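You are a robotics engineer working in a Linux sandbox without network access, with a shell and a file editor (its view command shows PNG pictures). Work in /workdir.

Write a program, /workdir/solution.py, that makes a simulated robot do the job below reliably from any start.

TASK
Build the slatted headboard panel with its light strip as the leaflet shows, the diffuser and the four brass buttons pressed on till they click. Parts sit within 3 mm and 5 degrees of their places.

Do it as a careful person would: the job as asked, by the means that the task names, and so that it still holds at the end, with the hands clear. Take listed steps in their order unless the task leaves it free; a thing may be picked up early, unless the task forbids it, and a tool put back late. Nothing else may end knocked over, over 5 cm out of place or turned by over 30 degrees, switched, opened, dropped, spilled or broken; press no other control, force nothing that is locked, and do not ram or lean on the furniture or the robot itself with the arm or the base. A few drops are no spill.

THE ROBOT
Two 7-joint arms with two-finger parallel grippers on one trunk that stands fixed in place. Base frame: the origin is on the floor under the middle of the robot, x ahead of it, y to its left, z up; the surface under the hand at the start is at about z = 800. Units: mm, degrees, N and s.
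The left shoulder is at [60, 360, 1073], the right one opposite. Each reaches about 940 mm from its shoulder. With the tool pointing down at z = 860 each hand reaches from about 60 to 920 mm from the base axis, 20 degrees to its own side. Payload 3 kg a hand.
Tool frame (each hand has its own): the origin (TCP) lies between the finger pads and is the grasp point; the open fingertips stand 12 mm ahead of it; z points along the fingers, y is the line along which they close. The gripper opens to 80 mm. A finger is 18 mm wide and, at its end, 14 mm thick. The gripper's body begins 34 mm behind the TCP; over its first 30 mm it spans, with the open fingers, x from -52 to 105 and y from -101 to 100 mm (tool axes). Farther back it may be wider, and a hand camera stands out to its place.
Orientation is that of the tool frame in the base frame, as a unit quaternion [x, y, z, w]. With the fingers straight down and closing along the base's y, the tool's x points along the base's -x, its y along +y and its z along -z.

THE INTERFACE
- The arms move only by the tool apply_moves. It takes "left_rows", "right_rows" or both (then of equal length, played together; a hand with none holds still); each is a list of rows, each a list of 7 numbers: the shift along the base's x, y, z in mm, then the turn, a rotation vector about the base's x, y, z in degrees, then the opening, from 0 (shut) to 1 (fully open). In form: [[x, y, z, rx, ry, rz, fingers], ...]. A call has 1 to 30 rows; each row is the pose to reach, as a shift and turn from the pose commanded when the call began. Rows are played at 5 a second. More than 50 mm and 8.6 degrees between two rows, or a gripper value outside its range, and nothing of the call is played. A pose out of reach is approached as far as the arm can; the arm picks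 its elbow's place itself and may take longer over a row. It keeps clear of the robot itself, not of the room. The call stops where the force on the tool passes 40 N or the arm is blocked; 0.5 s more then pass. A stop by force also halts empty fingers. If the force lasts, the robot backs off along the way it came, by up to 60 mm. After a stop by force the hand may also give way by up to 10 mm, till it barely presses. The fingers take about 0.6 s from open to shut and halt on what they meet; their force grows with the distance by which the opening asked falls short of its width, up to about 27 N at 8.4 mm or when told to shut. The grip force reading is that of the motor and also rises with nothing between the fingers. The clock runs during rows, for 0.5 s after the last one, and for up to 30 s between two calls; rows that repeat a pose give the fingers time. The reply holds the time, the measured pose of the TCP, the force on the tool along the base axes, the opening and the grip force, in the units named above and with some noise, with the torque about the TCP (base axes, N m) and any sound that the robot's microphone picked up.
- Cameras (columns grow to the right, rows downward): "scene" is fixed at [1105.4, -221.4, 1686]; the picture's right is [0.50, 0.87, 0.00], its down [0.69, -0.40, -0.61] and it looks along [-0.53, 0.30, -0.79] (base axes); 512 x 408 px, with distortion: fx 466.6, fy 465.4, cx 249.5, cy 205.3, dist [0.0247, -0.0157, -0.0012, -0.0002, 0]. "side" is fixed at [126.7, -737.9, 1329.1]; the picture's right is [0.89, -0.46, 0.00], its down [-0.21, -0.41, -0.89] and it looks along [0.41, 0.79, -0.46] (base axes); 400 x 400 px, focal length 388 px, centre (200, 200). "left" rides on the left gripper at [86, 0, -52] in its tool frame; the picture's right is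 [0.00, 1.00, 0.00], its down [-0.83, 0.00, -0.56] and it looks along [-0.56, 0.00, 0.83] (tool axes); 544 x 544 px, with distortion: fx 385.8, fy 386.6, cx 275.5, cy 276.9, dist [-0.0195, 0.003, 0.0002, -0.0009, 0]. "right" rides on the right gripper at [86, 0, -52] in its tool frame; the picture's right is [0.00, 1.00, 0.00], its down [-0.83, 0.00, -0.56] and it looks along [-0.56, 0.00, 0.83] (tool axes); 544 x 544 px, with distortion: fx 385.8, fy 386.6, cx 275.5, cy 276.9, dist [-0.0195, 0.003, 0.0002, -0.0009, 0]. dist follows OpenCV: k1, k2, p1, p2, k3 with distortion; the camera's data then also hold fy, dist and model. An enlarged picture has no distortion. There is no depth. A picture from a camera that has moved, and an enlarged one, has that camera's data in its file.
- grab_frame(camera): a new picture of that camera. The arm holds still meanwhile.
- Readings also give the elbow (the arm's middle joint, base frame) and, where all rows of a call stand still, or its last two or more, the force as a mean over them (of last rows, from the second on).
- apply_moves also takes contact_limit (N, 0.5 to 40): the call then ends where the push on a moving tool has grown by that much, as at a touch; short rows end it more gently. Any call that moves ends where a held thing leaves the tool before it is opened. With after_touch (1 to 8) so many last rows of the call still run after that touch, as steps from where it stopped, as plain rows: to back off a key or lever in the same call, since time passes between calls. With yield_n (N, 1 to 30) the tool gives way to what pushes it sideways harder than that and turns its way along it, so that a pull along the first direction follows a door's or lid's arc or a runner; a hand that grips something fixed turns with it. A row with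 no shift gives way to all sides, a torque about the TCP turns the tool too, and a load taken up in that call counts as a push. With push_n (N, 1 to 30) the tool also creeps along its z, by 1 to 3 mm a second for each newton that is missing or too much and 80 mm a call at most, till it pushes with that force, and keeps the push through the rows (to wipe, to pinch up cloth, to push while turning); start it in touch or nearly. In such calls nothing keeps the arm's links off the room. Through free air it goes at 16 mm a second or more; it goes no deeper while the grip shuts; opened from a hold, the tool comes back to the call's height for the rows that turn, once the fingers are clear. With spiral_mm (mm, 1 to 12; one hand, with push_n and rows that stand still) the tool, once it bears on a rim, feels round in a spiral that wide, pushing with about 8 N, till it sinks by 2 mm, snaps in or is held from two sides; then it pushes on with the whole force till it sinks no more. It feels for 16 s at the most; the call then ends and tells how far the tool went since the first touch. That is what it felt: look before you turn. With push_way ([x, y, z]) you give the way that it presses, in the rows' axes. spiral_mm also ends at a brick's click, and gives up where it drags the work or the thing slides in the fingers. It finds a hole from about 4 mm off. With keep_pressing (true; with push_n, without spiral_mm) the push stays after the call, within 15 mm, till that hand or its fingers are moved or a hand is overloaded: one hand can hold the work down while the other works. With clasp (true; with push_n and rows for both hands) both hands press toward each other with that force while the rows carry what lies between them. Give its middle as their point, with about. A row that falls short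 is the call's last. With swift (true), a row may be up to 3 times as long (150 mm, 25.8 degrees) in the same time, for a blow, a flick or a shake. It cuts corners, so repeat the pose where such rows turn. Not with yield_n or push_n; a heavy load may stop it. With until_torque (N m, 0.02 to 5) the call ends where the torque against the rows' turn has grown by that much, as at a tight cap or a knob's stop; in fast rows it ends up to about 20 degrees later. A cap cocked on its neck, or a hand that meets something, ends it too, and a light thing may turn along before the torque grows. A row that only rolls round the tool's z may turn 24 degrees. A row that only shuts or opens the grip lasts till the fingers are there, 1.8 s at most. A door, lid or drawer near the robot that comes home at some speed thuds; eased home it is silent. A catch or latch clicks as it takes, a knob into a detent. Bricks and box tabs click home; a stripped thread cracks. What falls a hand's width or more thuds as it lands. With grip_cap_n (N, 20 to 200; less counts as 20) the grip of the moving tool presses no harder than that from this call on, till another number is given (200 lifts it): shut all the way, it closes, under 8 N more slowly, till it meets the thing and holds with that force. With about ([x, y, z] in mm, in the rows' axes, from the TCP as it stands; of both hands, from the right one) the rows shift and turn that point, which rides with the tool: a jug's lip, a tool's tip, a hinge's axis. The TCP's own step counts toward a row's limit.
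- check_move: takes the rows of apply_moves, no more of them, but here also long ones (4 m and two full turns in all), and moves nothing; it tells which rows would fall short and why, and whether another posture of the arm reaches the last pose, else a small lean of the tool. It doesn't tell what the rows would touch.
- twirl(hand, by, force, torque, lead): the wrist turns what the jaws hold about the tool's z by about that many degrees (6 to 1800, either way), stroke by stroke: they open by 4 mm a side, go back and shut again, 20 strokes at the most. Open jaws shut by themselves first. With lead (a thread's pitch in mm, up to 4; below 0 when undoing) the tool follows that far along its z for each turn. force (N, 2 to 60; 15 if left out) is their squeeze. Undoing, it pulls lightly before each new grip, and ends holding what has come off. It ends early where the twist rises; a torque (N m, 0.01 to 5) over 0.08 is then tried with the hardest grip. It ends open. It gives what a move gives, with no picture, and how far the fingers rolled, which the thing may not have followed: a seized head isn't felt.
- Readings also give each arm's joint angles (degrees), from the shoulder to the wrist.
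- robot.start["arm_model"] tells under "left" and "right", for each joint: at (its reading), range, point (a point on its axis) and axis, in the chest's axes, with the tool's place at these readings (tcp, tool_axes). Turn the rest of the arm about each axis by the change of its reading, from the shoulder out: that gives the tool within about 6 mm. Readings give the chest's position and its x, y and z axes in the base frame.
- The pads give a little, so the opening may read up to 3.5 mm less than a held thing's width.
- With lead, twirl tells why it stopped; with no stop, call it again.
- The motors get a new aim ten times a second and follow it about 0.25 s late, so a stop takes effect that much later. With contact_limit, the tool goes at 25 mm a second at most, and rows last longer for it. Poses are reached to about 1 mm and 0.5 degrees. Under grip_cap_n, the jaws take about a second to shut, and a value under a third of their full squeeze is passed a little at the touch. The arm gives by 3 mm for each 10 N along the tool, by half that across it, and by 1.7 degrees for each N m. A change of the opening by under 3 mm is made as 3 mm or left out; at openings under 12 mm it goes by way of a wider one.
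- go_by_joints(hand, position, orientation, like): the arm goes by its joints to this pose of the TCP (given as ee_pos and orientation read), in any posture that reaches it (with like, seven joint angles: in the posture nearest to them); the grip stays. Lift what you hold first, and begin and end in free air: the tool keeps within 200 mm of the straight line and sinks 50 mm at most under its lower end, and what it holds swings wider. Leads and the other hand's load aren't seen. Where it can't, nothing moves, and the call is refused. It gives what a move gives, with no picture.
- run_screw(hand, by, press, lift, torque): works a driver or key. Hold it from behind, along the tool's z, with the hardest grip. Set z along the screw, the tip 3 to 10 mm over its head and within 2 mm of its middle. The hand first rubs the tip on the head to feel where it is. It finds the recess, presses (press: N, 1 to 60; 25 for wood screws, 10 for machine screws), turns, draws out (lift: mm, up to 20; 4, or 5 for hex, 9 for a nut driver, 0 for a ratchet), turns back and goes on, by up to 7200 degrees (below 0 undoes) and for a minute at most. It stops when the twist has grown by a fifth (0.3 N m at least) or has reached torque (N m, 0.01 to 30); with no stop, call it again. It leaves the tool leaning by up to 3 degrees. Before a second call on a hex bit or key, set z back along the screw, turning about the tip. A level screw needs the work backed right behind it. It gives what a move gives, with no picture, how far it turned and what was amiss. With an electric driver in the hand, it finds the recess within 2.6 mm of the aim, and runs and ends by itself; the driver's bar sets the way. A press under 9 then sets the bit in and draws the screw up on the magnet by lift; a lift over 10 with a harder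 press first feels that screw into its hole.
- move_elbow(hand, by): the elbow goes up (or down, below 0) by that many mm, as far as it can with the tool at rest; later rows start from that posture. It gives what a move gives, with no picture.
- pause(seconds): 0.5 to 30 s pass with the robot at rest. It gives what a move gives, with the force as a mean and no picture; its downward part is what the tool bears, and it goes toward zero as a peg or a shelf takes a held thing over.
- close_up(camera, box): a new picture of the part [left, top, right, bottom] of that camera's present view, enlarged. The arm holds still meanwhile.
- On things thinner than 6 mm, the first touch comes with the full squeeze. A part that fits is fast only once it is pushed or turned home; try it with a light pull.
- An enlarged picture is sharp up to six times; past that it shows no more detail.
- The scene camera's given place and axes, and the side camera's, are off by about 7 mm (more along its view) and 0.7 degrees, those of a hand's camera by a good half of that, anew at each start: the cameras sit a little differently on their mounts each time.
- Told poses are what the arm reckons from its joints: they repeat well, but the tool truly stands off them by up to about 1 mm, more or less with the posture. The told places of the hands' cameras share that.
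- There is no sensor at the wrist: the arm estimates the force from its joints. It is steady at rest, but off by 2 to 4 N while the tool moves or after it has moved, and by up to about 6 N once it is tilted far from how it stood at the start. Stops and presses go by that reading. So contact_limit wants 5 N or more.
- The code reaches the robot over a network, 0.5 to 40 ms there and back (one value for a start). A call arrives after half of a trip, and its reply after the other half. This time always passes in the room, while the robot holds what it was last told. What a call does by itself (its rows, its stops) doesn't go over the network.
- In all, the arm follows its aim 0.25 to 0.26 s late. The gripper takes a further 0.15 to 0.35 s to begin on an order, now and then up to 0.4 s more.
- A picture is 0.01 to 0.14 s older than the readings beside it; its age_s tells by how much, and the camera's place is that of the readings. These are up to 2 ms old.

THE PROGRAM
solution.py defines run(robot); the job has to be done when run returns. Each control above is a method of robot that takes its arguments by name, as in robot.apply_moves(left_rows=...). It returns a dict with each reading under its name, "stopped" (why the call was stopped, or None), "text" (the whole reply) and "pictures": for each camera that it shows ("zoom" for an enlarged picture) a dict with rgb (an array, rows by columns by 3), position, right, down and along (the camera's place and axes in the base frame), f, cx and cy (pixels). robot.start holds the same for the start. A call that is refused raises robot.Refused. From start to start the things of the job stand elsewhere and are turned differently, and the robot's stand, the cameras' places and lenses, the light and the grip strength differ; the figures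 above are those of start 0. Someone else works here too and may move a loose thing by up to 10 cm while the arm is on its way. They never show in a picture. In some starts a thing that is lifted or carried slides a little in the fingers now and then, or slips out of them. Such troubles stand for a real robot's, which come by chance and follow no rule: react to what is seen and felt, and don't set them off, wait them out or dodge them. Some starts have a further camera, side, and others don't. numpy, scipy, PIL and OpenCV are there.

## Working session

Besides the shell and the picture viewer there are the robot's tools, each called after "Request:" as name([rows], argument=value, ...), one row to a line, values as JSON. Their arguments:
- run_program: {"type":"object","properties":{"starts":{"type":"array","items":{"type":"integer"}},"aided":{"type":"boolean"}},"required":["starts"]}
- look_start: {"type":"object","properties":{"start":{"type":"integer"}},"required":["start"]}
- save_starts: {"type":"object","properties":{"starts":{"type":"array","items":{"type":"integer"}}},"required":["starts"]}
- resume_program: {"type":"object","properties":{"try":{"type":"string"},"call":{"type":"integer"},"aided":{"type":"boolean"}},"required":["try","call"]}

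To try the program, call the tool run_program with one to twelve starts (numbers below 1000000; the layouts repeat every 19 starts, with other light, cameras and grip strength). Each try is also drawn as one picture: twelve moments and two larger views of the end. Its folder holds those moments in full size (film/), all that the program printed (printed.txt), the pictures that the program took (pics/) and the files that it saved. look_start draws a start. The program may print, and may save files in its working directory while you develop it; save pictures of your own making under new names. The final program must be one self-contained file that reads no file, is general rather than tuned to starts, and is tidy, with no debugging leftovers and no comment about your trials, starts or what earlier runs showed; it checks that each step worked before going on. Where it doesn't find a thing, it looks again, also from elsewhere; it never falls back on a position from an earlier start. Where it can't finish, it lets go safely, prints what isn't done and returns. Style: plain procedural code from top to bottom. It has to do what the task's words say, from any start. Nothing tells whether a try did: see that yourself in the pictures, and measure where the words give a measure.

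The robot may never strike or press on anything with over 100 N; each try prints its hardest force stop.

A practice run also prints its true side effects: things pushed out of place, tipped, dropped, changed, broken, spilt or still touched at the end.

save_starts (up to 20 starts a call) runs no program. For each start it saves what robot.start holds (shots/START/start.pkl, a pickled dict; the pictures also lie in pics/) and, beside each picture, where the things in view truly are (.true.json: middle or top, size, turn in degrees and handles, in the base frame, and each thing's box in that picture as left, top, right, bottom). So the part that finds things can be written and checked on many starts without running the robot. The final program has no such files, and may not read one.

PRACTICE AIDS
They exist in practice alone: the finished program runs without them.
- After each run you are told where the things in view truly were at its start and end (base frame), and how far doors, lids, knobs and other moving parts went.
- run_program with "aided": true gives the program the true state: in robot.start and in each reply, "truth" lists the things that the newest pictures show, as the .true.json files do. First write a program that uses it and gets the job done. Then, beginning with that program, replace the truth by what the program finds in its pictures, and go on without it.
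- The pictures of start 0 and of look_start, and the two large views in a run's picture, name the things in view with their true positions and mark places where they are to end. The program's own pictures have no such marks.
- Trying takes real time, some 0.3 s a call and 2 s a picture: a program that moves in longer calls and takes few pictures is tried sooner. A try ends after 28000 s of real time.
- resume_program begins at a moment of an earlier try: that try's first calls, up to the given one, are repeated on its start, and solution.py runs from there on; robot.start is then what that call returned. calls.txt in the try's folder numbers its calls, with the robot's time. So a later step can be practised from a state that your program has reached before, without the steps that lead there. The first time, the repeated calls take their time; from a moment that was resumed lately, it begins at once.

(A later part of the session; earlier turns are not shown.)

```bash
cd /workdir && wc -l src/*.py && cat build.py && ls
```

```text
    77 src/a_base.py
   178 src/b_shapes.py
   206 src/c_fit.py
    59 src/d_panel.py
   266 src/e_find.py
    72 src/f_buttons.py
   272 src/g_arm.py
   236 src/h_survey.py
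   246 src/i_plan.py
   238 src/j_handle.py
   185 src/k_seat.py
    60 src/z_run.py
  2095 total
"""build.py [final] [stop=N] [resume=RUN:STEP] [extra=FILE] [key=value]"""
import sys,glob,base64,pickle,zlib
src=''.join(open(f).read() for f in sorted(glob.glob('/workdir/src/[a-z]_*.py')))
opt=dict(a.split('=') for a in sys.argv[1:] if '=' in a)
if 'final' in sys.argv: src=''.join(l for l in src.splitlines(True) if not l.rstrip().endswith('#DBG'))
else:
    O={k:eval(v) for k,v in opt.items() if k not in('resume','extra')}
    if 'resume' in opt:
        run,step=opt['resume'].split(':'); f=glob.glob(f'/workdir/runs/{run}*/state_{int(step):02d}.z')[0]
        b=open(f,'rb').read(); O['state']=base64.b64encode(b).decode(); print('resume',f.split('/')[3],'call',pickle.loads(zlib.decompress(b))[0])
    src+=open('/workdir/dbg.py').read()+'OPT = %r\n'%O
    if 'extra' in opt: src+=open(opt['extra']).read()
open('/workdir/solution.py','w').write(src); compile(src,'solution.py','exec')
build.py
d1.py
d2.py
d3.py
dbg.py
ed.py
lay.py
lib0.py
lib1.py
lib2.py
m1.py
m2.py
m3.py
m4.py
off.py
p1.py
p2.py
p3.py
p4.py
p5.py
p6.py
patch.py
pics
runs
shots
solution.py
src
start0
steps.py
summ.py
sv.py
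sv2.py
t1.py
t10.py
t11.py
t12.py
t13.py
t14.py
t15.py
t16.py
t17.py
t18.py
t19.py
t2.py
t20.py
t21.py
t22.py
t23.py
t24.py
t25.py
t26.py
t27.py
t28.py
t29.py
t3.py
t30.py
t31.py
t32.py
t33.py
t34.py
t35.py
t36.py
t37.py
t38.py
t39.py
t4.py
t5.py
t6.py
t7.py
t8.py
t9.py
tools.py
v
x_drag.py
x_drill.py
x_drop.py
x_exp.py
x_gun.py
x_short.py
```

```bash
cd /workdir && cat src/a_base.py src/b_shapes.py src/c_fit.py
```

```text
"""Builds the slatted headboard panel with its light strip.

Lengths are in mm, angles in degrees and poses are 4 x 4 matrices. Once the panel is found,
all poses are given in its frame: origin in the middle of its top face, x away from the robot.
A part's own frame lies in the middle of its bounding box, x along the part and z up.
"""
from contextlib import suppress
from itertools import compress, islice, product

import cv2
import numpy as np
from scipy.ndimage import gaussian_filter1d, maximum_filter1d, percentile_filter
from scipy.spatial.transform import Rotation

HANDS = ('left', 'right')
SIDE = {'left': 1, 'right': -1}
BOARD_LEVEL = -12.0
TABLE_LEVEL = -24.0
SHORT_DOWELS = [(x, y) for x in (-45, 45) for y in (-133, 133)]
TALL_DOWELS = [(x, y) for x in (-93, 93) for y in (-110, 110)]
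NOTCH_PITCH = 36.0

STATE = {}


# ---------------------------------------------------------------- poses

def shift(x=0.0, y=0.0, z=0.0):
    pose = np.eye(4)
    pose[:3, 3] = x, y, z
    return pose


def turn(x=0.0, y=0.0, z=0.0):
    """The pose that turns by this rotation vector."""
    pose = np.eye(4)
    pose[:3, :3] = Rotation.from_rotvec([x, y, z], degrees=True).as_matrix()
    return pose


def twist(values):
    return shift(*values[:3]) @ turn(*values[3:6])


def turn_vector(pose):
    return Rotation.from_matrix(pose[:3, :3]).as_rotvec(degrees=True)


def inverse(pose):
    return np.linalg.inv(pose)


def apply(pose, points):
    return np.asarray(points, float) @ pose[:3, :3].T + pose[:3, 3]


def length(vector):
    return np.linalg.norm(vector, axis=-1)


def heading(vector):
    return np.degrees(np.arctan2(vector[1], vector[0]))


def tilt_of(pose):
    return np.degrees(np.arccos(np.clip(pose[2, 2], -1, 1)))


def apart(a, b):
    """Distance and angle between two poses."""
    return length(a[:3, 3] - b[:3, 3]), length(turn_vector(a @ inverse(b)))


def lattice(*axes):
    return np.stack(np.meshgrid(*axes, indexing='ij'), -1).reshape(-1, len(axes)).astype(float)


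# ---------------------------------------------------------------- shapes
# An edge is a list of samples (point, direction); a box is (low corner, high corner).

def line(a, b):
    a, b = np.array(a, float), np.array(b, float)
    span = length(b - a)
    count = int(np.ceil(span / (3 if span < 45 else 6)))
    steps = (np.arange(count)[:, None] + 0.75) / (count + 0.5)
    return np.hstack([a + (b - a) * steps, np.tile((b - a) / span, (count, 1))])


def outline(corners):
    return [line(a, b) for a, b in zip(corners, corners[1:] + corners[:1])]


def rectangle(x, y, z, middle=0.0):
    return outline([(middle - x, -y, z), (middle + x, -y, z), (middle + x, y, z), (middle - x, y, z)])


def circle(x, y, z, radius, count=12):
    angle = np.arange(count) * 2 * np.pi / count
    cos, sin, zero = np.cos(angle), np.sin(angle), np.zeros(count)
    return np.stack([x + radius * cos, y + radius * sin, z + zero, -sin, cos, zero], 1)


def prism(profile, half):
    """The edges of an (x, z) profile drawn out along y."""
    edges = [line((x, -half, z), (x, half, z)) for x, z in profile]
    for y in (-half, half):
        edges += outline([(x, y, z) for x, z in profile])
    return edges


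def box(x0, x1, y0, y1, z0, z1):
    return np.array([[x0, y0, z0], [x1, y1, z1]], float)


def make_shape(size, edges, boxes, posts=()):
    """Posts are upright cylinders (x, y, radius, foot, top), whose outline depends on the view."""
    return {'size': np.array(size, float), 'edges': np.vstack(edges), 'boxes': np.array(boxes), 'posts': posts}


def bridge_shape(height, groove):
    """A slat or the channel: a bar with two notches underneath."""
    top, foot, notch = height / 2, -height / 2, 4 - height / 2
    underside = [(80, foot), (56.5, foot), (56.5, notch), (33.5, notch), (33.5, foot)]
    edges = prism([(-80, top), (80, top)] + underside + [(-x, z) for x, z in underside[::-1]], 10)
    boxes = [box(a, b, -10, 10, foot, top - groove) for a, b in ((-80, -56.5), (-33.5, 33.5), (56.5, 80))]
    boxes.append(box(-80, 80, -10, 10, notch, top - groove))
    if groove:
        edges += rectangle(65.5, 6.5, top) + rectangle(65.5, 6.5, top - groove)
        boxes += [box(-80, 80, a, a + 3.5, notch, top) for a in (-10, 6.5)]
        boxes += [box(a, a + 14.5, -10, 10, notch, top) for a in (-80, 65.5)]
    return make_shape((160, 20, height), edges, boxes)


def batten_shape():
    profile, teeth, last = [(-147.5, -10), (-147.5, 10)], [], -147.5
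    for notch in range(-3, 4):
        a, b = notch * NOTCH_PITCH - 10.3, notch * NOTCH_PITCH + 10.3
        profile += [(a - 1.5, 10), (a, 8.5), (a, 0), (b, 0), (b, 8.5), (b + 1.5, 10)]
        teeth.append(box(last, a, -11, 11, -10, 8.5))
        last = b
    edges = prism(profile + [(147.5, 10), (147.5, -10)], 11)
    edges += [circle(x, 0, z, 4.5) for x in (-133, 133) for z in (-10, 10)]
    teeth.append(box(last, 147.5, -11, 11, -10, 8.5))
    crowns = [tooth + [[1.5, 0, 0], [-1.5, 0, 1.5]] for tooth in teeth]
    return make_shape((295, 22, 20), edges, [box(-147.5, 147.5, -11, 11, -10, 0)] + teeth + crowns)


def rail_shape():
    """The lip points along +y."""
    edges = np.vstack(prism([(-16, -19), (-16, 19), (16, 19), (16, 15), (6, 15), (6, -19)], 150))
    holes = [circle(x, -5, z, 4.5, 16) for x in (-110, 110) for z in (-19, 19)]
    return make_shape((300, 32, 38), [edges[:, [1, 0, 2, 4, 3, 5]]] + holes,
                      [box(-150, 150, -16, 6, -19, 19), box(-150, 150, -16, 16, 15, 19)])


def plain_shape(size, marks):
    x, y, z = np.array(size) / 2
    return make_shape(size, prism([(-x, -z), (-x, z), (x, z), (x, -z)], y) + marks, [box(-x, x, -y, y, -z, z)])


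def panel_shape():
    """The frame lies in the middle of the top face."""
    posts = [(x, y, 4, 0, 11) for x, y in SHORT_DOWELS] + [(x, y, 4, 0, 45) for x, y in TALL_DOWELS]
    tips = [circle(x, y, top + 3, 2.4, 8) for x, y, _, _, top in posts]
    boxes = [box(x - 2.8, x + 2.8, y - 2.8, y + 2.8, 0, top) for x, y, _, _, top in posts]
    return make_shape((210, 300, 12), rectangle(105, 150, 0) + tips, boxes + [box(-105, 105, -150, 150, -12, 0)], posts)


def jig_shape():
    """The work board and the four corners that hold the panel, in the panel's frame."""
    corner = (box(75, 116, 150, 161, BOARD_LEVEL, 0), box(105, 116, 120, 161, BOARD_LEVEL, 0))
    corners = [np.sort(part * [x, y, 1], 0) for part in corner for x in (-1, 1) for y in (-1, 1)]
    return make_shape((340, 900, 12), rectangle(170, 450, BOARD_LEVEL, -40),
                      [box(-210, 130, -450, 450, TABLE_LEVEL, BOARD_LEVEL)] + corners)


def leaflet_shape():
    """The leaning card with its ruled boxes, and its foot plate. The frame lies in the middle of the lower edge."""
    def on_card(y, up):
        return up * 0.5, y, up * 0.866

    edges = outline([on_card(-210, 7), on_card(210, 7), on_card(210, 304), on_card(-210, 304)])
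    edges += [line(on_card(-202, up), on_card(202, up)) for up in (14.5, 102, 190, 278)]
    edges += [line(on_card(y, 15), on_card(y, 278)) for y in (-202, 101, 202)]
    steps = [box(up * 0.5 + 1, 160, -210, 210, 0, up * 0.866) for up in range(8, 305, 8)]
    return make_shape((160, 420, 264), edges, steps + [box(4, 200, -210, 210, 0, 3)])


def nose_shape(sections, rims):
    """The round nose of a tool that overhangs the bench. The frame lies in its tip, z along it."""
    posts = [(0, 0, radius, foot, top) for radius, foot, top in sections]
    boxes = [box(-0.7 * radius, 0.7 * radius, -0.7 * radius, 0.7 * radius, foot, top) for radius, foot, top in sections]
    return make_shape((56, 56, 260), [circle(0, 0, z, radius, 12 + int(1.5 * radius)) for z, radius in rims], boxes, posts)


def assembly_shape(parts):
    """The panel with these parts in their seats, as one shape."""
    panel = SHAPES['panel']
    edges, boxes = [panel['edges']], [panel['boxes']]
    for part in parts:
        shape, pose = SHAPES[part['kind']], part['pose']
        edges.append(np.hstack([apply(pose, shape['edges'][:, :3]), shape['edges'][:, 3:] @ pose[:3, :3].T]))
        boxes.append(np.sort(apply(pose, shape['boxes']), 1))
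    return make_shape(panel['size'], edges, np.vstack(boxes), panel['posts'])


LED_PLACES = (np.arange(8) - 3.5) * 15
SHAPES = {
    'panel': panel_shape(),
    'jig': jig_shape(),
    'leaflet': leaflet_shape(),
    'drill': nose_shape(((3.2, 0, 45), (20, 45, 100), (28, 100, 260)), ((0, 3.2), (45, 8.5), (92, 20.5), (113, 26))),
    'glue gun': nose_shape(((7, 0, 32), (15, 32, 85), (24, 85, 165), (6, 165, 240)), ((32, 10), (165, 20))),
    'batten': batten_shape(),
    'channel': bridge_shape(18, 5),
    'strip': plain_shape((130, 12, 10.6), [edge for x in LED_PLACES for edge in rectangle(3, 3, 5.6, x)]),
    'diffuser': plain_shape((160, 20, 9), rectangle(65.5, 6.5, -4.5)),
    'oak slat': bridge_shape(27, 0),
    'walnut slat': bridge_shape(27, 0),
    'rail': rail_shape(),
    'button': make_shape((18, 18, 15), [circle(0, 0, -7.5, 9, 28)],
                         [box(-x, x, -y, y, -7.5, 7.5) for x, y in ((8.5, 4), (7, 7), (4, 8.5))]),
}


def post_edges(eye, x, y, radius, foot, top):
    toward = np.arctan2(eye[1] - y, eye[0] - x)
    spread = np.arccos(min(radius / np.hypot(eye[0] - x, eye[1] - y), 1))
    rims = [(x + radius * np.cos(angle), y + radius * np.sin(angle)) for angle in (toward - spread, toward + spread)]
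    return [line((*rim, foot), (*rim, top)) for rim in rims]


def button_edges(eye):
    """What this eye sees of a button: the rims of its base, hole and dome, and its outline."""
    base, shoulder = SHAPES['button']['edges'], circle(0, 0, 3.7, 9, 28)
    outward = base[:, :3] * [1 / 9, 1 / 9, 0]
    side_seen = ((eye - base[:, :3]) * outward).sum(1) > 0
    dome_seen = ((eye - shoulder[:, :3]) * (outward + [0, 0, 1])).sum(1) > 0
    edges = [base[side_seen | (eye[2] < -7.5)], shoulder[side_seen | dome_seen]]
    if np.hypot(*eye[:2]) > 0.2 * length(eye):
        edges += post_edges(eye, 0, 0, 9, -7.5, 3.7)
    if eye[2] < -0.25 * length(eye):
        edges.append(circle(0, 0, -7.5, 4.2, 20))
    axes = np.linalg.svd([eye - [0, 0, -5]])[2][[1, 2, 0]]
    dome = circle(0, 0, 0, 12.5, 40).reshape(-1, 2, 3) @ axes + [[0, 0, -5], [0, 0, 0]]
    return np.vstack(edges + [dome[dome[:, 0, 2] > 4.5].reshape(-1, 6)])


def finger_boxes(gap):
    """Both fingers in the tool frame."""
    steps = ((14, -6, 12), (18, -15, -6), (22, -24, -15), (26, -34, -24))
    one = [box(-9, 9, gap / 2, gap / 2 + thickness, back, front) for thickness, back, front in steps]
    return np.array(one + [np.sort(part * [1, -1, 1], 0) for part in one])


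# ---------------------------------------------------------------- fitting shapes to pictures

def make_view(hand, picture, tool, gap):
    told = shift(*picture['position'])
    left, _, right = np.linalg.svd(np.array([picture['right'], picture['down'], picture['along']]).T)
    told[:3, :3] = left @ right
    told = STATE['frame'][hand] @ told
    image = cv2.GaussianBlur(picture['rgb'].astype(np.float32), (0, 0), 0.7)
    return {'hand': hand, 'told': told, 'eye': told @ STATE['mount'][hand], 'tool': tool, 'gap': gap,
            'image': image, 'faint': 1.5 + 2 * np.median(length(np.diff(image, axis=1))),
            'focal': np.array([picture['f'], picture.get('fy') or picture['f']]),
            'centre': np.array([picture['cx'], picture['cy']]) - 0.5,
            'lens': np.zeros(5) if picture.get('dist') is None else np.array(picture['dist'])}


def pixels(view, points):
    """Where points given in the camera's frame lie in the picture."""
    x, y = (points[..., axis] / np.maximum(points[..., 2], 1) for axis in (0, 1))
    k1, k2, p1, p2, _ = view['lens']
    square = np.minimum(x * x + y * y, 2)
    scale = 1 + k1 * square + k2 * square ** 2
    bent = [x * scale + 2 * p1 * x * y + p2 * (square + 2 * x * x), y * scale + p1 * (square + 2 * y * y) + 2 * p2 * x * y]
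    return view['centre'] + view['focal'] * np.stack(bent, -1)


def project(view, points):
    return pixels(view, apply(inverse(view['eye']), points))


def ground_point(view, point, level):
    """Where the line of sight through the point meets this level."""
    eye = view['eye'][:3, 3]
    return eye + (point - eye) * (level - eye[2]) / (point[..., 2:] - eye[2])


def sample(image, spots):
    flat = spots.reshape(len(spots), -1, 2).astype(np.float32)
    values = cv2.remap(image, flat[..., 0], flat[..., 1], cv2.INTER_LINEAR, borderMode=cv2.BORDER_REPLICATE)
    return values.reshape(spots.shape[:-1] + image.shape[2:])


def behind(points, eye, pose, boxes, grow=-0.15):
    """Which points the boxes hide from the eye."""
    start = apply(inverse(pose), points)[:, None]
    ray = apply(inverse(pose), eye) - start + 1e-9
    a, b = (boxes[:, 0] - grow - start) / ray, (boxes[:, 1] + grow - start) / ray
    return (np.maximum(np.minimum(a, b).max(2), 0) < np.minimum(np.maximum(a, b).min(2), 1)).any(1)


def in_sight(view, points, things=()):
    """Which points are in the picture and hidden neither by the fingers nor by these things."""
    spots, eye = project(view, points), view['eye'][:3, 3]
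    seen = (spots.min(1) > 4) & (spots.max(1) < view['image'].shape[0] - 5)
    seen &= ~behind(points, eye, view['tool'], finger_boxes(view['gap'] + 1), 1)
    for thing in things:
        seen &= ~behind(points, eye, thing['pose'], SHAPES[thing['kind']]['boxes'])
    return seen


def visible_edges(view, kind, pose, others):
    """The samples of a shape's edges that this view shows, in the shape's frame."""
    eye, shape = apply(inverse(pose), view['eye'][:3, 3]), SHAPES[kind]
    if kind == 'button':
        edges = button_edges(eye)
    else:
        edges = np.vstack([shape['edges']] + [edge for post in shape['posts'] for edge in post_edges(eye, *post)])
        others = [{'kind': kind, 'pose': pose}, *others]
    ray = eye - edges[:, :3]
    across = length(np.cross(ray, edges[:, 3:])) > 0.25 * length(ray)
    return edges[across & in_sight(view, apply(pose, edges[:, :3]), others)]


def trace_edges(view, kind, pose, reach, others=()):
    """Samples the picture's contrast across each visible edge, reach mm to either side."""
    edges = visible_edges(view, kind, pose, others)
    if len(edges) < 3:
        return None
    relative = inverse(view['eye']) @ pose
    points = edges[:, :3]
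    spots = pixels(view, apply(relative, points))
    along = pixels(view, apply(relative, points + 0.2 * edges[:, 3:])) - spots
    along /= length(along)[:, None]
    normal = along[:, ::-1] * [-1, 1]
    scale = view['focal'][0] / np.maximum(apply(relative, points)[:, 2], 30)
    half = int(2 * min(max(reach * np.median(scale), 2), 70)) + 4
    steps = np.arange(-half - 1, half + 2) / 2
    grid = (spots[:, None, None] + steps[:, None, None] * normal[:, None, None]
            + np.array([-1.5, 0, 1.5])[:, None] * along[:, None, None])
    colours = sample(view['image'], grid).mean(2)
    contrast = length(colours[:, 2:] - colours[:, :-2])
    crest = (contrast / (maximum_filter1d(contrast, 7, axis=1) + 1e-6)) ** 4
    moved = [pixels(view, apply(relative @ twist(0.01 * step), points)) for step in np.eye(6)]
    slopes = np.stack([((other - spots) * normal).sum(1) / 0.01 for other in moved], 1)
    return {'view': view, 'points': points, 'lengthwise': abs(edges[:, 3]) > 0.99, 'spots': spots, 'normal': normal,
            'scale': scale, 'half': half, 'slopes': slopes, 'contrast': contrast,
            'ridge': crest * contrast ** 2 / (contrast ** 2 + view['faint'] ** 2)}


def nearest_crests(trace, reach):
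    """Offset in pixels, and weight, of the likeliest crest near each edge sample."""
    contrast, half = trace['contrast'], trace['half']
    steps = np.arange(-half + 1, half) / 2
    peak = (contrast[:, 1:-1] >= contrast[:, 2:]) & (contrast[:, 1:-1] >= contrast[:, :-2])
    width = np.maximum(0.6 * reach * trace['scale'], 1.0)[:, None]
    merit = peak * np.minimum(contrast[:, 1:-1], 20) * np.exp(-0.5 * (steps / width) ** 2)
    rows, best = np.arange(len(merit)), merit.argmax(1)
    before, at, after = (contrast[rows, best + step] for step in range(3))
    offset = steps[best] + 0.25 * (before - after) / np.minimum(before - 2 * at + after, -1e-6)
    return offset, (merit.max(1) > 1.2) * np.minimum(at / 12, 1)


def traces_of(views, kind, pose, reach, others):
    traces = [trace_edges(view, kind, pose, reach, others) for view in views]
    return [trace for trace in traces if trace]


def search_pose(views, kind, pose, spread, others=()):
    """The pose, within about this spread of shifts and turns, whose edges meet most contrast."""
    spread = np.array(spread, float)
    size = SHAPES[kind]['size']
    sweeps = spread * [1, 1, 1, size[1] / 115, size[0] / 170, size[0] / 170]
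    traces = traces_of(views, kind, pose, 2.2 * sweeps.max(), others)
    if not traces:
        return pose
    random = np.random.default_rng(0)
    elite, cover = np.zeros((1, 6)), np.diag(spread ** 2)
    coarseness = min(800 ** (-sweeps.max() / sweeps.sum()), 0.1)
    for stage in range(5 if coarseness > 0.02 else 2):
        tries = elite[random.integers(len(elite), size=800)] + random.multivariate_normal(np.zeros(6), cover, 800)
        tries = np.vstack([elite, tries])
        score = -0.5 * ((tries / (spread + 1e-6)) ** 2).sum(1)
        for trace in traces:
            ridge = gaussian_filter1d(trace['ridge'], max(coarseness * 0.65 ** stage * trace['half'], 1.2), axis=1)
            ridge = np.pad(ridge - ridge.mean(1, keepdims=True), ((0, 0), (1, 1)))
            index = np.clip(2 * trace['slopes'] @ tries.T + trace['half'] + 1.5, 0, ridge.shape[1] - 1).astype(int)
            score += np.take_along_axis(ridge, index, 1).sum(0)
        elite = tries[np.argsort(-score)[:25]]
        cover = 0.3 * np.cov(elite.T) + 0.1 * cover
    return pose @ twist(elite[0])


def polish_pose(views, kind, pose, spread, others=(), reaches=(2, 1.2, 0.8)):
    """Least squares on the nearest crests; the spread says how far the given pose is trusted."""
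    firmness, total = 1 / (np.array(spread, float) + 1e-4) ** 2, np.zeros(6)
    for reach in reaches:
        traces = traces_of(views, kind, pose, reach, others)
        if not traces:
            break
        offset, weight = np.hstack([nearest_crests(trace, reach) for trace in traces])
        slopes = np.vstack([trace['slopes'] for trace in traces])
        noise = np.hstack([np.maximum(0.2 * reach * trace['scale'], 0.4) for trace in traces])
        step = np.zeros(6)
        for _ in range(5):
            trust = weight / (noise ** 2 + (offset - slopes @ step) ** 2) / 4
            step = np.linalg.solve((slopes.T * trust) @ slopes + np.diag(firmness),
                                   slopes.T @ (trust * offset) - firmness * total)
        pose, total = pose @ twist(step), total + step
    return pose


def support(views, kind, pose, others=()):
    """How clearly (0 to 1) the pictures show each visible edge sample, and which samples run lengthwise."""
    values, lengthwise = [np.zeros(0)], [np.zeros(0, bool)]
    for trace in traces_of(views, kind, pose, 1, others):
        slack = int(round(2 * max(0.75, 0.3 * np.median(trace['scale']))))
        values.append(trace['ridge'][:, trace['half'] - slack:trace['half'] + slack + 1].max(1))
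        lengthwise.append(trace['lengthwise'])
    return np.hstack(values), np.hstack(lengthwise)


def share(values):
    """The mean, a little lower where the values are few."""
    return values.sum() / (len(values) + 2)


def clarity(views, kind, pose, others=()):
    """How far the pictures bear out both the long and the short edges of a shape."""
    values, lengthwise = support(views, kind, pose, others)
    return share(values) if kind == 'button' else np.sqrt(share(values[lengthwise]) * share(values[~lengthwise]))


def evidence(views, kind, pose, others=()):
    """Grows with each edge sample that the pictures show, and falls with each that they don't."""
    return (support(views, kind, pose, others)[0] - 0.55).sum()


def likelier_way_up(views, kind, pose, others=()):
    """A bar has much the same outline upside down; only its notches, groove or lamps tell."""
    flipped = polish_pose(views, kind, pose @ turn(x=180), (0.5, 0.3, 0.3, 0.3, 0.2, 0.2), others)
    return flipped if evidence(views, kind, flipped, others) > max(evidence(views, kind, pose, others), 0) + 8 else pose


def fit_pose(views, kind, pose, spread, others=()):
    return polish_pose(views, kind, search_pose(views, kind, pose, spread, others), spread, others)


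def top_view(view, middle, half, step, others=()):
    """The picture laid onto a level square, rows along x. Also returns the points, and which are in sight."""
    offsets = np.arange(-half, half + step / 2, step)
    points = lattice(middle[0] + offsets, middle[1] + offsets, [middle[2]]).reshape(len(offsets), -1, 3)
    coarse = ground_point(view, points[::4, ::4], TABLE_LEVEL)
    seen = in_sight(view, coarse.reshape(-1, 3), others).reshape(coarse.shape[:2]).astype(np.uint8)
    seen = cv2.resize(cv2.erode(seen, None), points.shape[:2], interpolation=cv2.INTER_NEAREST) > 0
    return sample(view['image'], project(view, points)), points, seen
```

```bash
cd /workdir && cat src/d_panel.py src/e_find.py src/f_buttons.py
```

```text
# ---------------------------------------------------------------- the panel and the cameras' mounts

def spot_panel(view, middle):
    """The panel is the dark rectangle with a bright rim. Returns its rough pose, or None."""
    step, half = 3.0, 420
    image, _, seen = top_view(view, middle, half, step)
    light = np.log(image.mean(2) + 8)
    best_score, best_pose = 0.25, None
    for yaw in range(-90, 90, 3):
        spin = cv2.getRotationMatrix2D((half / step, half / step), -yaw, 1)
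        turned, shown = (cv2.warpAffine(layer.astype(np.float32), spin, seen.shape) for layer in (light, seen))
        inner = cv2.blur(turned, (96, 66))
        rough = np.sqrt(np.maximum(cv2.blur(turned ** 2, (96, 66)) - inner ** 2, 0))
        long_rim, short_rim = cv2.blur(turned, (100, 3)), cv2.blur(turned, (3, 70))
        rims = [np.roll(long_rim, way * 37, 0) for way in (-1, 1)] + [np.roll(short_rim, way * 52, 1) for way in (-1, 1)]
        score = (0.5 * np.min(rims, 0) + 0.5 * np.mean(rims, 0) - inner - rough) * (cv2.blur(shown, (104, 74)) > 0.9)
        row, column = np.unravel_index(score.argmax(), score.shape)
        if score.max() > best_score:
            best_score = score.max()
            best_pose = shift(*middle) @ turn(z=yaw) @ shift(row * step - half, column * step - half)
    return best_pose


def calibrate(hand, views, panel):
    """Finds how the hand's camera sits on its mount, and the panel's pose as this hand reckons it."""
    poses = [fit_pose([view], 'panel', panel, (6, 6, 4, 0.4, 0.4, 0.8)) for view in views]
    good = [support([view], 'panel', pose)[0].sum() > 60 for view, pose in zip(views, poses)]
    views, poses = ([item for item, keep in zip(items, good) if keep] for items in (views, poses))
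    if len(views) < 3:
        return None
    spread = np.array([6, 6, 6, 0.6, 0.6, 0.6, 20, 20, 5, 0.02, 0.02, 3] + [0.3, 0.3, 0.3, 0.04, 0.04, 0.04] * len(views))
    values = np.zeros(len(spread))

    def relative(values, index):
        eye = views[index]['told'] @ twist(values[:6] + values[12 + 6 * index:18 + 6 * index])
        return inverse(eye) @ panel @ twist(values[6:12])

    for reach in (1.5, 1.5, 1):
        traces = [trace_edges(view, 'panel', pose, reach) for view, pose in zip(views, poses)]
        offset, weight = np.hstack([nearest_crests(trace, reach) for trace in traces])

        def misses(values):
            return np.hstack([((pixels(trace['view'], apply(relative(values, index), trace['points']))
                                - trace['spots']) * trace['normal']).sum(1) for index, trace in enumerate(traces)]) - offset

        for noise in (5, 1.5, 0.5, 0.4):
            miss = misses(values)
            slopes = np.stack([(misses(values + 0.01 * step) - miss) / 0.01 for step in np.eye(len(values))], 1)
            trust = weight / (noise ** 2 + miss ** 2) / 2
            values -= np.linalg.solve((slopes.T * trust) @ slopes + np.diag(spread ** -2.0),
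                                      slopes.T @ (trust * miss) + values / spread ** 2)
        poses = [view['eye'] @ relative(values, index) for index, view in enumerate(views)]
    STATE['mount'][hand] = twist(values[:6])
    for view in views:
        view['eye'] = view['told'] @ STATE['mount'][hand]
    STATE['dbg'] = values, miss, weight  #DBG
    return panel @ twist(values[6:12])


# ---------------------------------------------------------------- the bench as a relief map

CELL = 2.0
MAP_CORNER = np.array([-500.0, -900.0])
MAP_CELLS = (550, 900)
TALL_THINGS = 330.0  # the far side of the bench, from this x on
KEEP_OUT = (((TALL_THINGS, -900), (600, 900)), ((40, -900), (600, -630)))  # where the workshop's tools stand


def make_thing(kind, pose):
    """The misses of a part are the poses at which taking it has failed."""
    return {'kind': kind, 'pose': pose, 'placed': False, 'misses': []}


def skin(boxes, step):
    """Points all over the faces of these boxes."""
    points = []
    for low, high in boxes:
        axes = [np.linspace(a, b, int(np.ceil((b - a) / step)) + 1) for a, b in zip(low, high)]
        points += [lattice(*[axis[[0, -1]] if i == flat else axis for i, axis in enumerate(axes)]) for flat in range(3)]
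    return np.vstack(points)


def cells(points):
    index = np.rint((points[..., :2] - MAP_CORNER) / CELL).astype(int)
    return tuple(np.clip(index[..., axis], 0, MAP_CELLS[axis] - 1) for axis in (0, 1))


def relief(things):
    """The height of the highest surface in each cell."""
    heights = np.full(MAP_CELLS, TABLE_LEVEL, np.float32)
    for thing in things:
        for low, high in SHAPES[thing['kind']]['boxes']:
            corners = apply(thing['pose'], lattice(*zip(low, high)))
            for face in ((0, 1, 3, 2), (4, 5, 7, 6), (0, 1, 5, 4), (2, 3, 7, 6), (0, 2, 6, 4), (1, 3, 7, 5)):
                raise_face(heights, corners[list(face)])
    return heights


def raise_face(heights, corners):
    normal = np.cross(corners[1] - corners[0], corners[3] - corners[0])
    if abs(normal[2]) < 0.2 * length(normal):
        return
    rows, columns = cells(corners)
    window = heights[rows.min():rows.max() + 1, columns.min():columns.max() + 1]
    inside = np.zeros(window.shape, np.uint8)
    cv2.fillConvexPoly(inside, np.stack([columns - columns.min(), rows - rows.min()], 1).astype(np.int32), 1)
    x, y = (np.indices(window.shape).T + [rows.min(), columns.min()]).T * CELL + (MAP_CORNER - corners[0, :2])[:, None, None]
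    level = np.minimum(corners[0, 2] - (normal[0] * x + normal[1] * y) / normal[2], corners[:, 2].max())
    np.maximum(window, np.where(inside, level, TABLE_LEVEL), out=window)


def stance(kind, pose):
    """The part's frame rolled in quarter turns till z points up, and the part's size along those axes."""
    quarter = int(np.argmax([(pose @ turn(x=90 * count))[2, 2] for count in range(4)]))
    size = SHAPES[kind]['size']
    return pose @ turn(x=90 * quarter), size[[0, 2, 1]] if quarter % 2 else size


LEANS = lattice(range(-30, 31, 3), range(-24, 25))
LEAN_TURNS = Rotation.from_euler('xy', LEANS, degrees=True).as_matrix()


def resting_pose(heights, frame, size):
    """How a bar of this size would come to lie, with the place and heading of the frame."""
    flat = shift(*frame[:2, 3]) @ turn(z=heading(frame[:, 0]))
    sole = lattice(np.linspace(-0.49, 0.49, 41), [-0.42, 0, 0.42], [-0.5]) * size
    floor = heights[cells(apply(flat, sole))]
    if np.ptp(floor) < 0.5:
        return shift(z=floor.max() + size[2] / 2) @ flat
    soles = apply(flat, sole @ LEAN_TURNS.transpose(0, 2, 1))
    levels = (heights[cells(soles)] - soles[..., 2]).max(1)
    best = np.argmin(levels + 0.02 * abs(LEANS).sum(1))
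    return shift(z=levels[best]) @ flat @ turn(y=LEANS[best, 1]) @ turn(x=LEANS[best, 0])


# ---------------------------------------------------------------- finding the parts
# A shade is (brightness, redness, yellowness) in logarithms, relative to the work board.

SHADES = {
    'table': ((-0.1, 0.20, 0.15), (0.55, 0.04, 0.04)),
    'board': ((-0.2, 0.0, 0.0), (0.70, 0.04, 0.04)),
    'panel': ((-0.95, 0.11, 0.05), (0.20, 0.06, 0.06)),
    'batten': ((-0.68, 0.12, 0.06), (0.30, 0.05, 0.05)),
    'channel': ((-0.1, 0.12, 0.05), (0.45, 0.055, 0.055)),
    'strip': ((0.42, 0.10, 0.12), (0.34, 0.12, 0.30)),
    'diffuser': ((0.53, 0.07, 0.04), (0.32, 0.07, 0.07)),
    'oak slat': ((-0.1, 0.34, 0.46), (0.45, 0.08, 0.10)),
    'walnut slat': ((-0.70, 0.32, 0.17), (0.40, 0.085, 0.085)),
    'rail': ((-0.1, 0.34, 0.46), (0.45, 0.08, 0.10)),
}
BAR_FAMILIES = (('rail', 'batten'), ('oak slat', 'walnut slat', 'channel', 'diffuser'), ('strip',))
WIDE_WINDOW = np.kron(np.ones((9, 9)), np.diag([1, 0, 0, 0]))[:-3, :-3]
DOUBTFUL, SURE = 0.45, 0.7  # grades of clarity


def colours_at(views, points, others=()):
    """The colours of the points, once for each view that shows them."""
    return [sample(view['image'], project(view, points)[None])[0][in_sight(view, points, others)] for view in views]


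def board_colour(views):
    return np.median(np.vstack(colours_at(views, lattice([-122, -128, -134], range(-100, 101, 10), [BOARD_LEVEL]))), 0)


def shade_of(view, colours):
    red, green, blue = np.moveaxis(np.log((np.maximum(colours, 0) + 3) / (STATE['tint'][view['hand']] + 3)), -1, 0)
    return np.stack([(red + green + blue) / 3, red - green, green - blue], -1)


def likeness(shades, name):
    """From 0 to 1. A wood looks richer in the shade and paler under a glare."""
    mean, spread = np.array(SHADES[name])
    expected = mean * (1 - (shades[..., :1] - mean[0]) * [0, 0.4, 0.4] * name.endswith(('slat', 'rail')))
    return (1 / (1 + (((shades - expected) / spread) ** 2).sum(-1) ** 2 / 16)).astype(np.float32)


def off_board(points):
    return (abs(points[..., :2] - [-40, 0]) - [170, 450]).max(-1)


def on_bench(points, margin=0):
    return (points[..., 0] > -235) & (points[..., 0] < TALL_THINGS - margin) & (abs(points[..., 1]) < 620)


def over_panel(point):
    return (abs(point[:2]) < [125, 170]).all()


def foreground(view, middle, half, others):
    """How unlike the bare floor each point around the middle looks, the points, and which are in sight.

    Known things are left out. In a look at the panel, the bars seated on it count as floor.
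    """
    is_floor = [over_panel(middle) and other['placed'] and other['kind'] in SHADES for other in others]
    masks = [other for other, floor in zip(others, is_floor) if not floor]
    image, points, seen = top_view(view, (*middle[:2], 0), half, CELL, masks)
    shades = shade_of(view, cv2.blur(image, (2, 2)))
    on_board = off_board(ground_point(view, points, BOARD_LEVEL))
    on_panel = (abs(points[..., :2]) - [105, 150]).max(-1)
    sheen = np.clip(percentile_filter(shades[..., 0], 30, footprint=WIDE_WINDOW) - SHADES['panel'][0][0], -0.4, 0.5)
    bare = [likeness(shades, 'table') * (on_board > -5), likeness(shades, 'board') * (on_board < 5) * (on_panel > -5),
            likeness(shades - sheen[..., None] * [1, 0, 0], 'panel') * (on_panel < 5)]
    for bar in compress(others, is_floor):
        bounds = np.array([[-0.5], [0.5]]) * SHAPES[bar['kind']]['size']
        covered = behind(points.reshape(-1, 3), view['eye'][:3, 3], bar['pose'], bounds[None], 2)
        bare.append(likeness(shades, bar['kind']) * covered.reshape(seen.shape))
    return ((1 - np.max(bare, 0)) * seen * on_bench(points)).astype(np.float32), points, seen


def spot_bars(view, odd, points, size, heights):
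    """Rough poses of the patches of this size in a foreground map."""
    centre, long, wide = (len(odd) - 1) / 2, int(size[0] / CELL), int(size[1] / CELL)
    best, best_yaw = np.zeros(odd.shape), np.zeros(odd.shape)
    for yaw in np.arange(0, 180, 480 / size[0]):
        spin = cv2.getRotationMatrix2D((centre, centre), -yaw, 1)
        turned = cv2.warpAffine(odd, spin, odd.shape)
        inner, flank, cap = (cv2.blur(turned, kernel) for kernel in ((wide, long), (3, long), (wide, 6)))
        flanks = np.roll(flank, wide // 2 + 7, 1) + np.roll(flank, -wide // 2 - 7, 1)
        caps = np.roll(cap, long // 2 + 7, 0) + np.roll(cap, -long // 2 - 7, 0)
        score = cv2.warpAffine(inner - 0.3 * flanks - 0.2 * caps, spin, odd.shape, flags=cv2.WARP_INVERSE_MAP | 1)
        best_yaw[score > best] = yaw
        best = np.maximum(best, score)
    poses, tips = [], [(-size[0] / 2, 0, 0), (size[0] / 2, 0, 0)]
    while best.max() > 0.35 and len(poses) < 12:
        peak = np.unravel_index(best.argmax(), best.shape)
        flat = shift(*points[peak]) @ turn(z=best_yaw[peak])
        local = abs(apply(inverse(flat), points))
        best[(local[..., 0] < 0.6 * size[0]) & (local[..., 1] < 0.5 * size[1] + 8)] = 0
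        ends = apply(flat, tips)
        for _ in range(3):
            pose = resting_pose(heights, shift(*ends.mean(0)) @ turn(z=heading(ends[1] - ends[0])), size)
            ends = ground_point(view, ends, apply(pose, tips)[:, 2:])
        poses.append(pose)
    return poses


def colour_match(views, kind, pose, others=()):
    """How well (0 to 1) the upper face has this kind's colour."""
    frame, size = stance(kind, pose)
    across = 0.36 if kind == 'strip' else 0.15
    points = apply(frame, lattice(np.linspace(-0.46, 0.46, 25), [-across, across], [0.5]) * size)
    match = np.hstack([likeness(shade_of(view, colours), kind) for view, colours in zip(views, colours_at(views, points, others))])
    return match.mean() if len(match) > 5 else 0.0


def fit_resting(views, kind, pose, heights, others=()):
    """Fits a bar that lies on the side that it lies on in this pose: across, lengthwise, then all over."""
    for give in ((0, 3.5, 0, 0, 0, 2), (12, 0, 0, 0, 0, 0), (1, 1.2, 0.5, 0.5, 0.2, 0.6)):
        frame, size = stance(kind, pose)
        pose = resting_pose(heights, frame, size) @ inverse(frame) @ pose
        if kind == 'rail' and pose[2, 1] < -0.7:  # on its lip, a rail leans
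            pose = shift(z=-4.9) @ pose @ turn(x=16.4)
        frame = stance(kind, pose)[0]
        if tilt_of(frame) > 0.5 and give[1]:
            give = np.add(give, (0, 0, 1, 3, 0.7, 0))
        spread = abs(np.kron(np.eye(2), (inverse(pose) @ frame)[:3, :3])) @ give
        pose = search_pose(views, kind, pose, spread, others)
    return polish_pose(views, kind, pose, spread, others)


def fit_leaning(views, kind, pose, others):
    """Fits a bar free of the floor, rolled about its upper face. Keeps the given pose unless the new one is much clearer."""
    best, best_merit = pose, clarity(views, kind, pose, others) + 0.13
    pivot = shift(*0.4 * stance(kind, pose)[1][2] * pose[2, :3])
    for roll, side in product((0, -28, 28), (0, 90, 180, 270)) if 0.43 < best_merit < 0.83 else ():
        start = pose @ pivot @ turn(x=roll) @ inverse(pivot) @ turn(x=side)
        trial = fit_pose(views, kind, start, (4, 3.5, 3.5, 8, 2, 1.5), others)
        merit = clarity(views, kind, trial, others)
        if merit > best_merit:
            best, best_merit = trial, merit
    return best


def fit_bar(views, kind, rough, heights, others=()):
    """Tries the bar on each of its sides, and free of the floor where that fits poorly."""
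    frame = stance(kind, rough)[0]
    best, best_merit = rough, 0.0
    for roll in (0, 90, -90, 180, 0):
        for yaw in (0, 180) if kind == 'rail' else (0,):
            pose = fit_resting(views, kind, frame @ turn(z=yaw) @ turn(x=roll), heights, others)
            merit = clarity(views, kind, pose, others) - 0.03 * (roll != 0) - 0.03 * (roll == 180)
            if merit > best_merit:
                best, best_merit = pose, merit
        if not 0.25 < best_merit < 0.82:
            return best
        frame = stance(kind, best)[0]
    return fit_leaning(views, kind, best, others)


def overlap(a, b):
    """The share of a's axis that runs through b."""
    axis = apply(inverse(b['pose']) @ a['pose'], lattice(np.linspace(-0.45, 0.45, 15), [0], [0]) * SHAPES[a['kind']]['size'])
    return (abs(axis) < SHAPES[b['kind']]['size'] / 2 + [0, 4, 2]).all(1).mean()


def rated_bar(views, kind, pose, others):
    pose = likelier_way_up(views, kind, pose, others)
    colour = colour_match(views, kind, pose, others)
    return {**make_thing(kind, pose), 'colour': colour, 'clarity': clarity(views, kind, pose, others) * min(colour + 0.3, 1)}


def find_bars(views, kinds, middle, half, known, hints=()):
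    """The bars of these kinds that the views show around the middle or near the hints, apart from the known things."""
    heights, others, guesses = relief([*STATE['fixed'], *known]), [*STATE['screens'], *known], []
    for hint in hints:
        pose = fit_pose(views, hint['kind'], hint['pose'], (5, 2, 2, 2, 1, 1), others)
        guesses.append(rated_bar(views, hint['kind'], fit_leaning(views, hint['kind'], pose, others), others))
    for view in views:
        odd, points, _ = foreground(view, middle, half, others)
        for family in BAR_FAMILIES:
            wanted = [kind for kind in family if kind in kinds]
            for pose in spot_bars(view, odd, points, SHAPES[wanted[-1]]['size'], heights) if wanted else ():
                for kind in wanted:
                    explained = any(other['clarity'] > 0.8 and overlap(make_thing(kind, pose), other) > 0.6 for other in guesses)
                    if not explained and colour_match([view], kind, pose) > 0.4:
                        guesses.append(rated_bar(views, kind, fit_bar(views, kind, pose, heights, others), others))
    STATE['dbg'] = guesses  #DBG
    found = []
    for guess in sorted(guesses, key=lambda guess: -guess['clarity'] - 0.2 * guess['colour']):
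        is_new = all(overlap(guess, other) <= 0.3 for other in [*found, *known])
        if is_new and guess['clarity'] > DOUBTFUL and guess['colour'] > 0.5:
            found.append(guess)
    return found


def brass(shades):
    """From 0 to 1. Oak in the shade is as yellow as brass, but much redder."""
    _, red, yellow = np.moveaxis(shades, -1, 0)
    return (np.clip((yellow - 0.45) / 0.2, 0, 1) * np.clip((yellow - 2 * red + 0.08) / 0.12, 0, 1) * (red > 0.1)).astype(np.float32)


def brass_view(view):
    """The view with its colours weighed so that brass stands out and its glints don't."""
    image = (shade_of(view, view['image']) * [20, 30, 100]).astype(np.float32)
    return {**view, 'image': image, 'faint': 3 + 2 * np.median(length(np.diff(image, axis=1)))}


def spot_buttons(view, middle, half, others):
    """Points on the lines of sight to round, brass-coloured patches."""
    image, points, seen = top_view(view, (*middle[:2], BOARD_LEVEL), half, 1.0, others)
    match = brass(shade_of(view, image)) * seen * on_bench(points, 60)
    radius = length(lattice(*[range(-18, 19)] * 2)).reshape(37, 37)
    disc, ring = radius < 8.5, (radius > 14) & (radius < 18)
    score = cv2.filter2D(match, -1, (disc / disc.sum() - ring / ring.sum()).astype(np.float32))
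    spots = []
    while score.max() > 0.4 and len(spots) < 8:
        spots.append(points[np.unravel_index(score.argmax(), score.shape)])
        score[length(points - spots[-1]) < 15] = 0
    return spots


def fit_button(views, place, others=()):
    """Tries the button standing, lying, leaning and upside down. Returns the best pose."""
    leans = [(0, 0), (180, 0)] + [(lean, yaw) for lean in (45, 90, 135) for yaw in range(0, 360, 45)]
    best, best_merit = shift(*place), -np.inf
    for lean, yaw in leans:
        pose = shift(*place) @ turn(z=yaw) @ turn(y=lean)
        pose = search_pose(views, 'button', pose, (2, 2, 2, 0, 0, 0), others)
        give = 1 if lean % 180 == 0 else 15
        pose = polish_pose(views, 'button', pose, (2, 2, 2, give, give, 0), others, (3, 2, 1.2, 0.8))
        merit = evidence(views, 'button', pose, others) + 2 * (lean == 0)
        if merit > best_merit:
            best, best_merit = pose, merit
    return best


def find_buttons(views, middle, half, known):
    """The buttons that the views show around the middle, apart from the known things."""
    heights, others = relief([*STATE['fixed'], *known]), [*STATE['screens'], *known]
    heights = np.maximum(heights, cv2.morphologyEx(heights, cv2.MORPH_CLOSE, np.ones((9, 9))) - 4)  # it wedges in a gap
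    masks = [other for other in others if other['kind'] != 'button' and not (other['placed'] and over_panel(middle))]
    tinted, found = [brass_view(view) for view in views], []

    def is_new(points, distance):
        buttons = [other for other in [*found, *known] if other['kind'] == 'button']
        return all(length(points - other['pose'][:3, 3]).min() > distance for other in buttons)

    for view in views:
        for spot in spot_buttons(view, middle, half, masks):
            sight = ground_point(view, spot, np.arange(70.0, TABLE_LEVEL, -1)[:, None])
            if not is_new(sight, 9):
                continue
            rests = abs(sight[:, 2] - 8 - heights[cells(sight)]) < 0.6
            place = sight[np.argmax(rests if rests.any() else sight[:, 2] - 8 < heights[cells(sight)])]
            button = make_thing('button', fit_button(tinted, place, others))
            button['clarity'] = clarity(tinted, 'button', button['pose'], others)
            core = button['pose'][:3, 3] + lattice(*[(-4, 0, 4)] * 3)
            shades = np.vstack([shade_of(view, colours) for view, colours in zip(views, colours_at(views, core, others))])
            if button['clarity'] > 0.5 and share(brass(shades)) > 0.6 and is_new(button['pose'][:3, 3], 11):
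                found.append(button)
    return found


def edge_views(kind, views):
    return [brass_view(view) for view in views] if kind == 'button' else views
```

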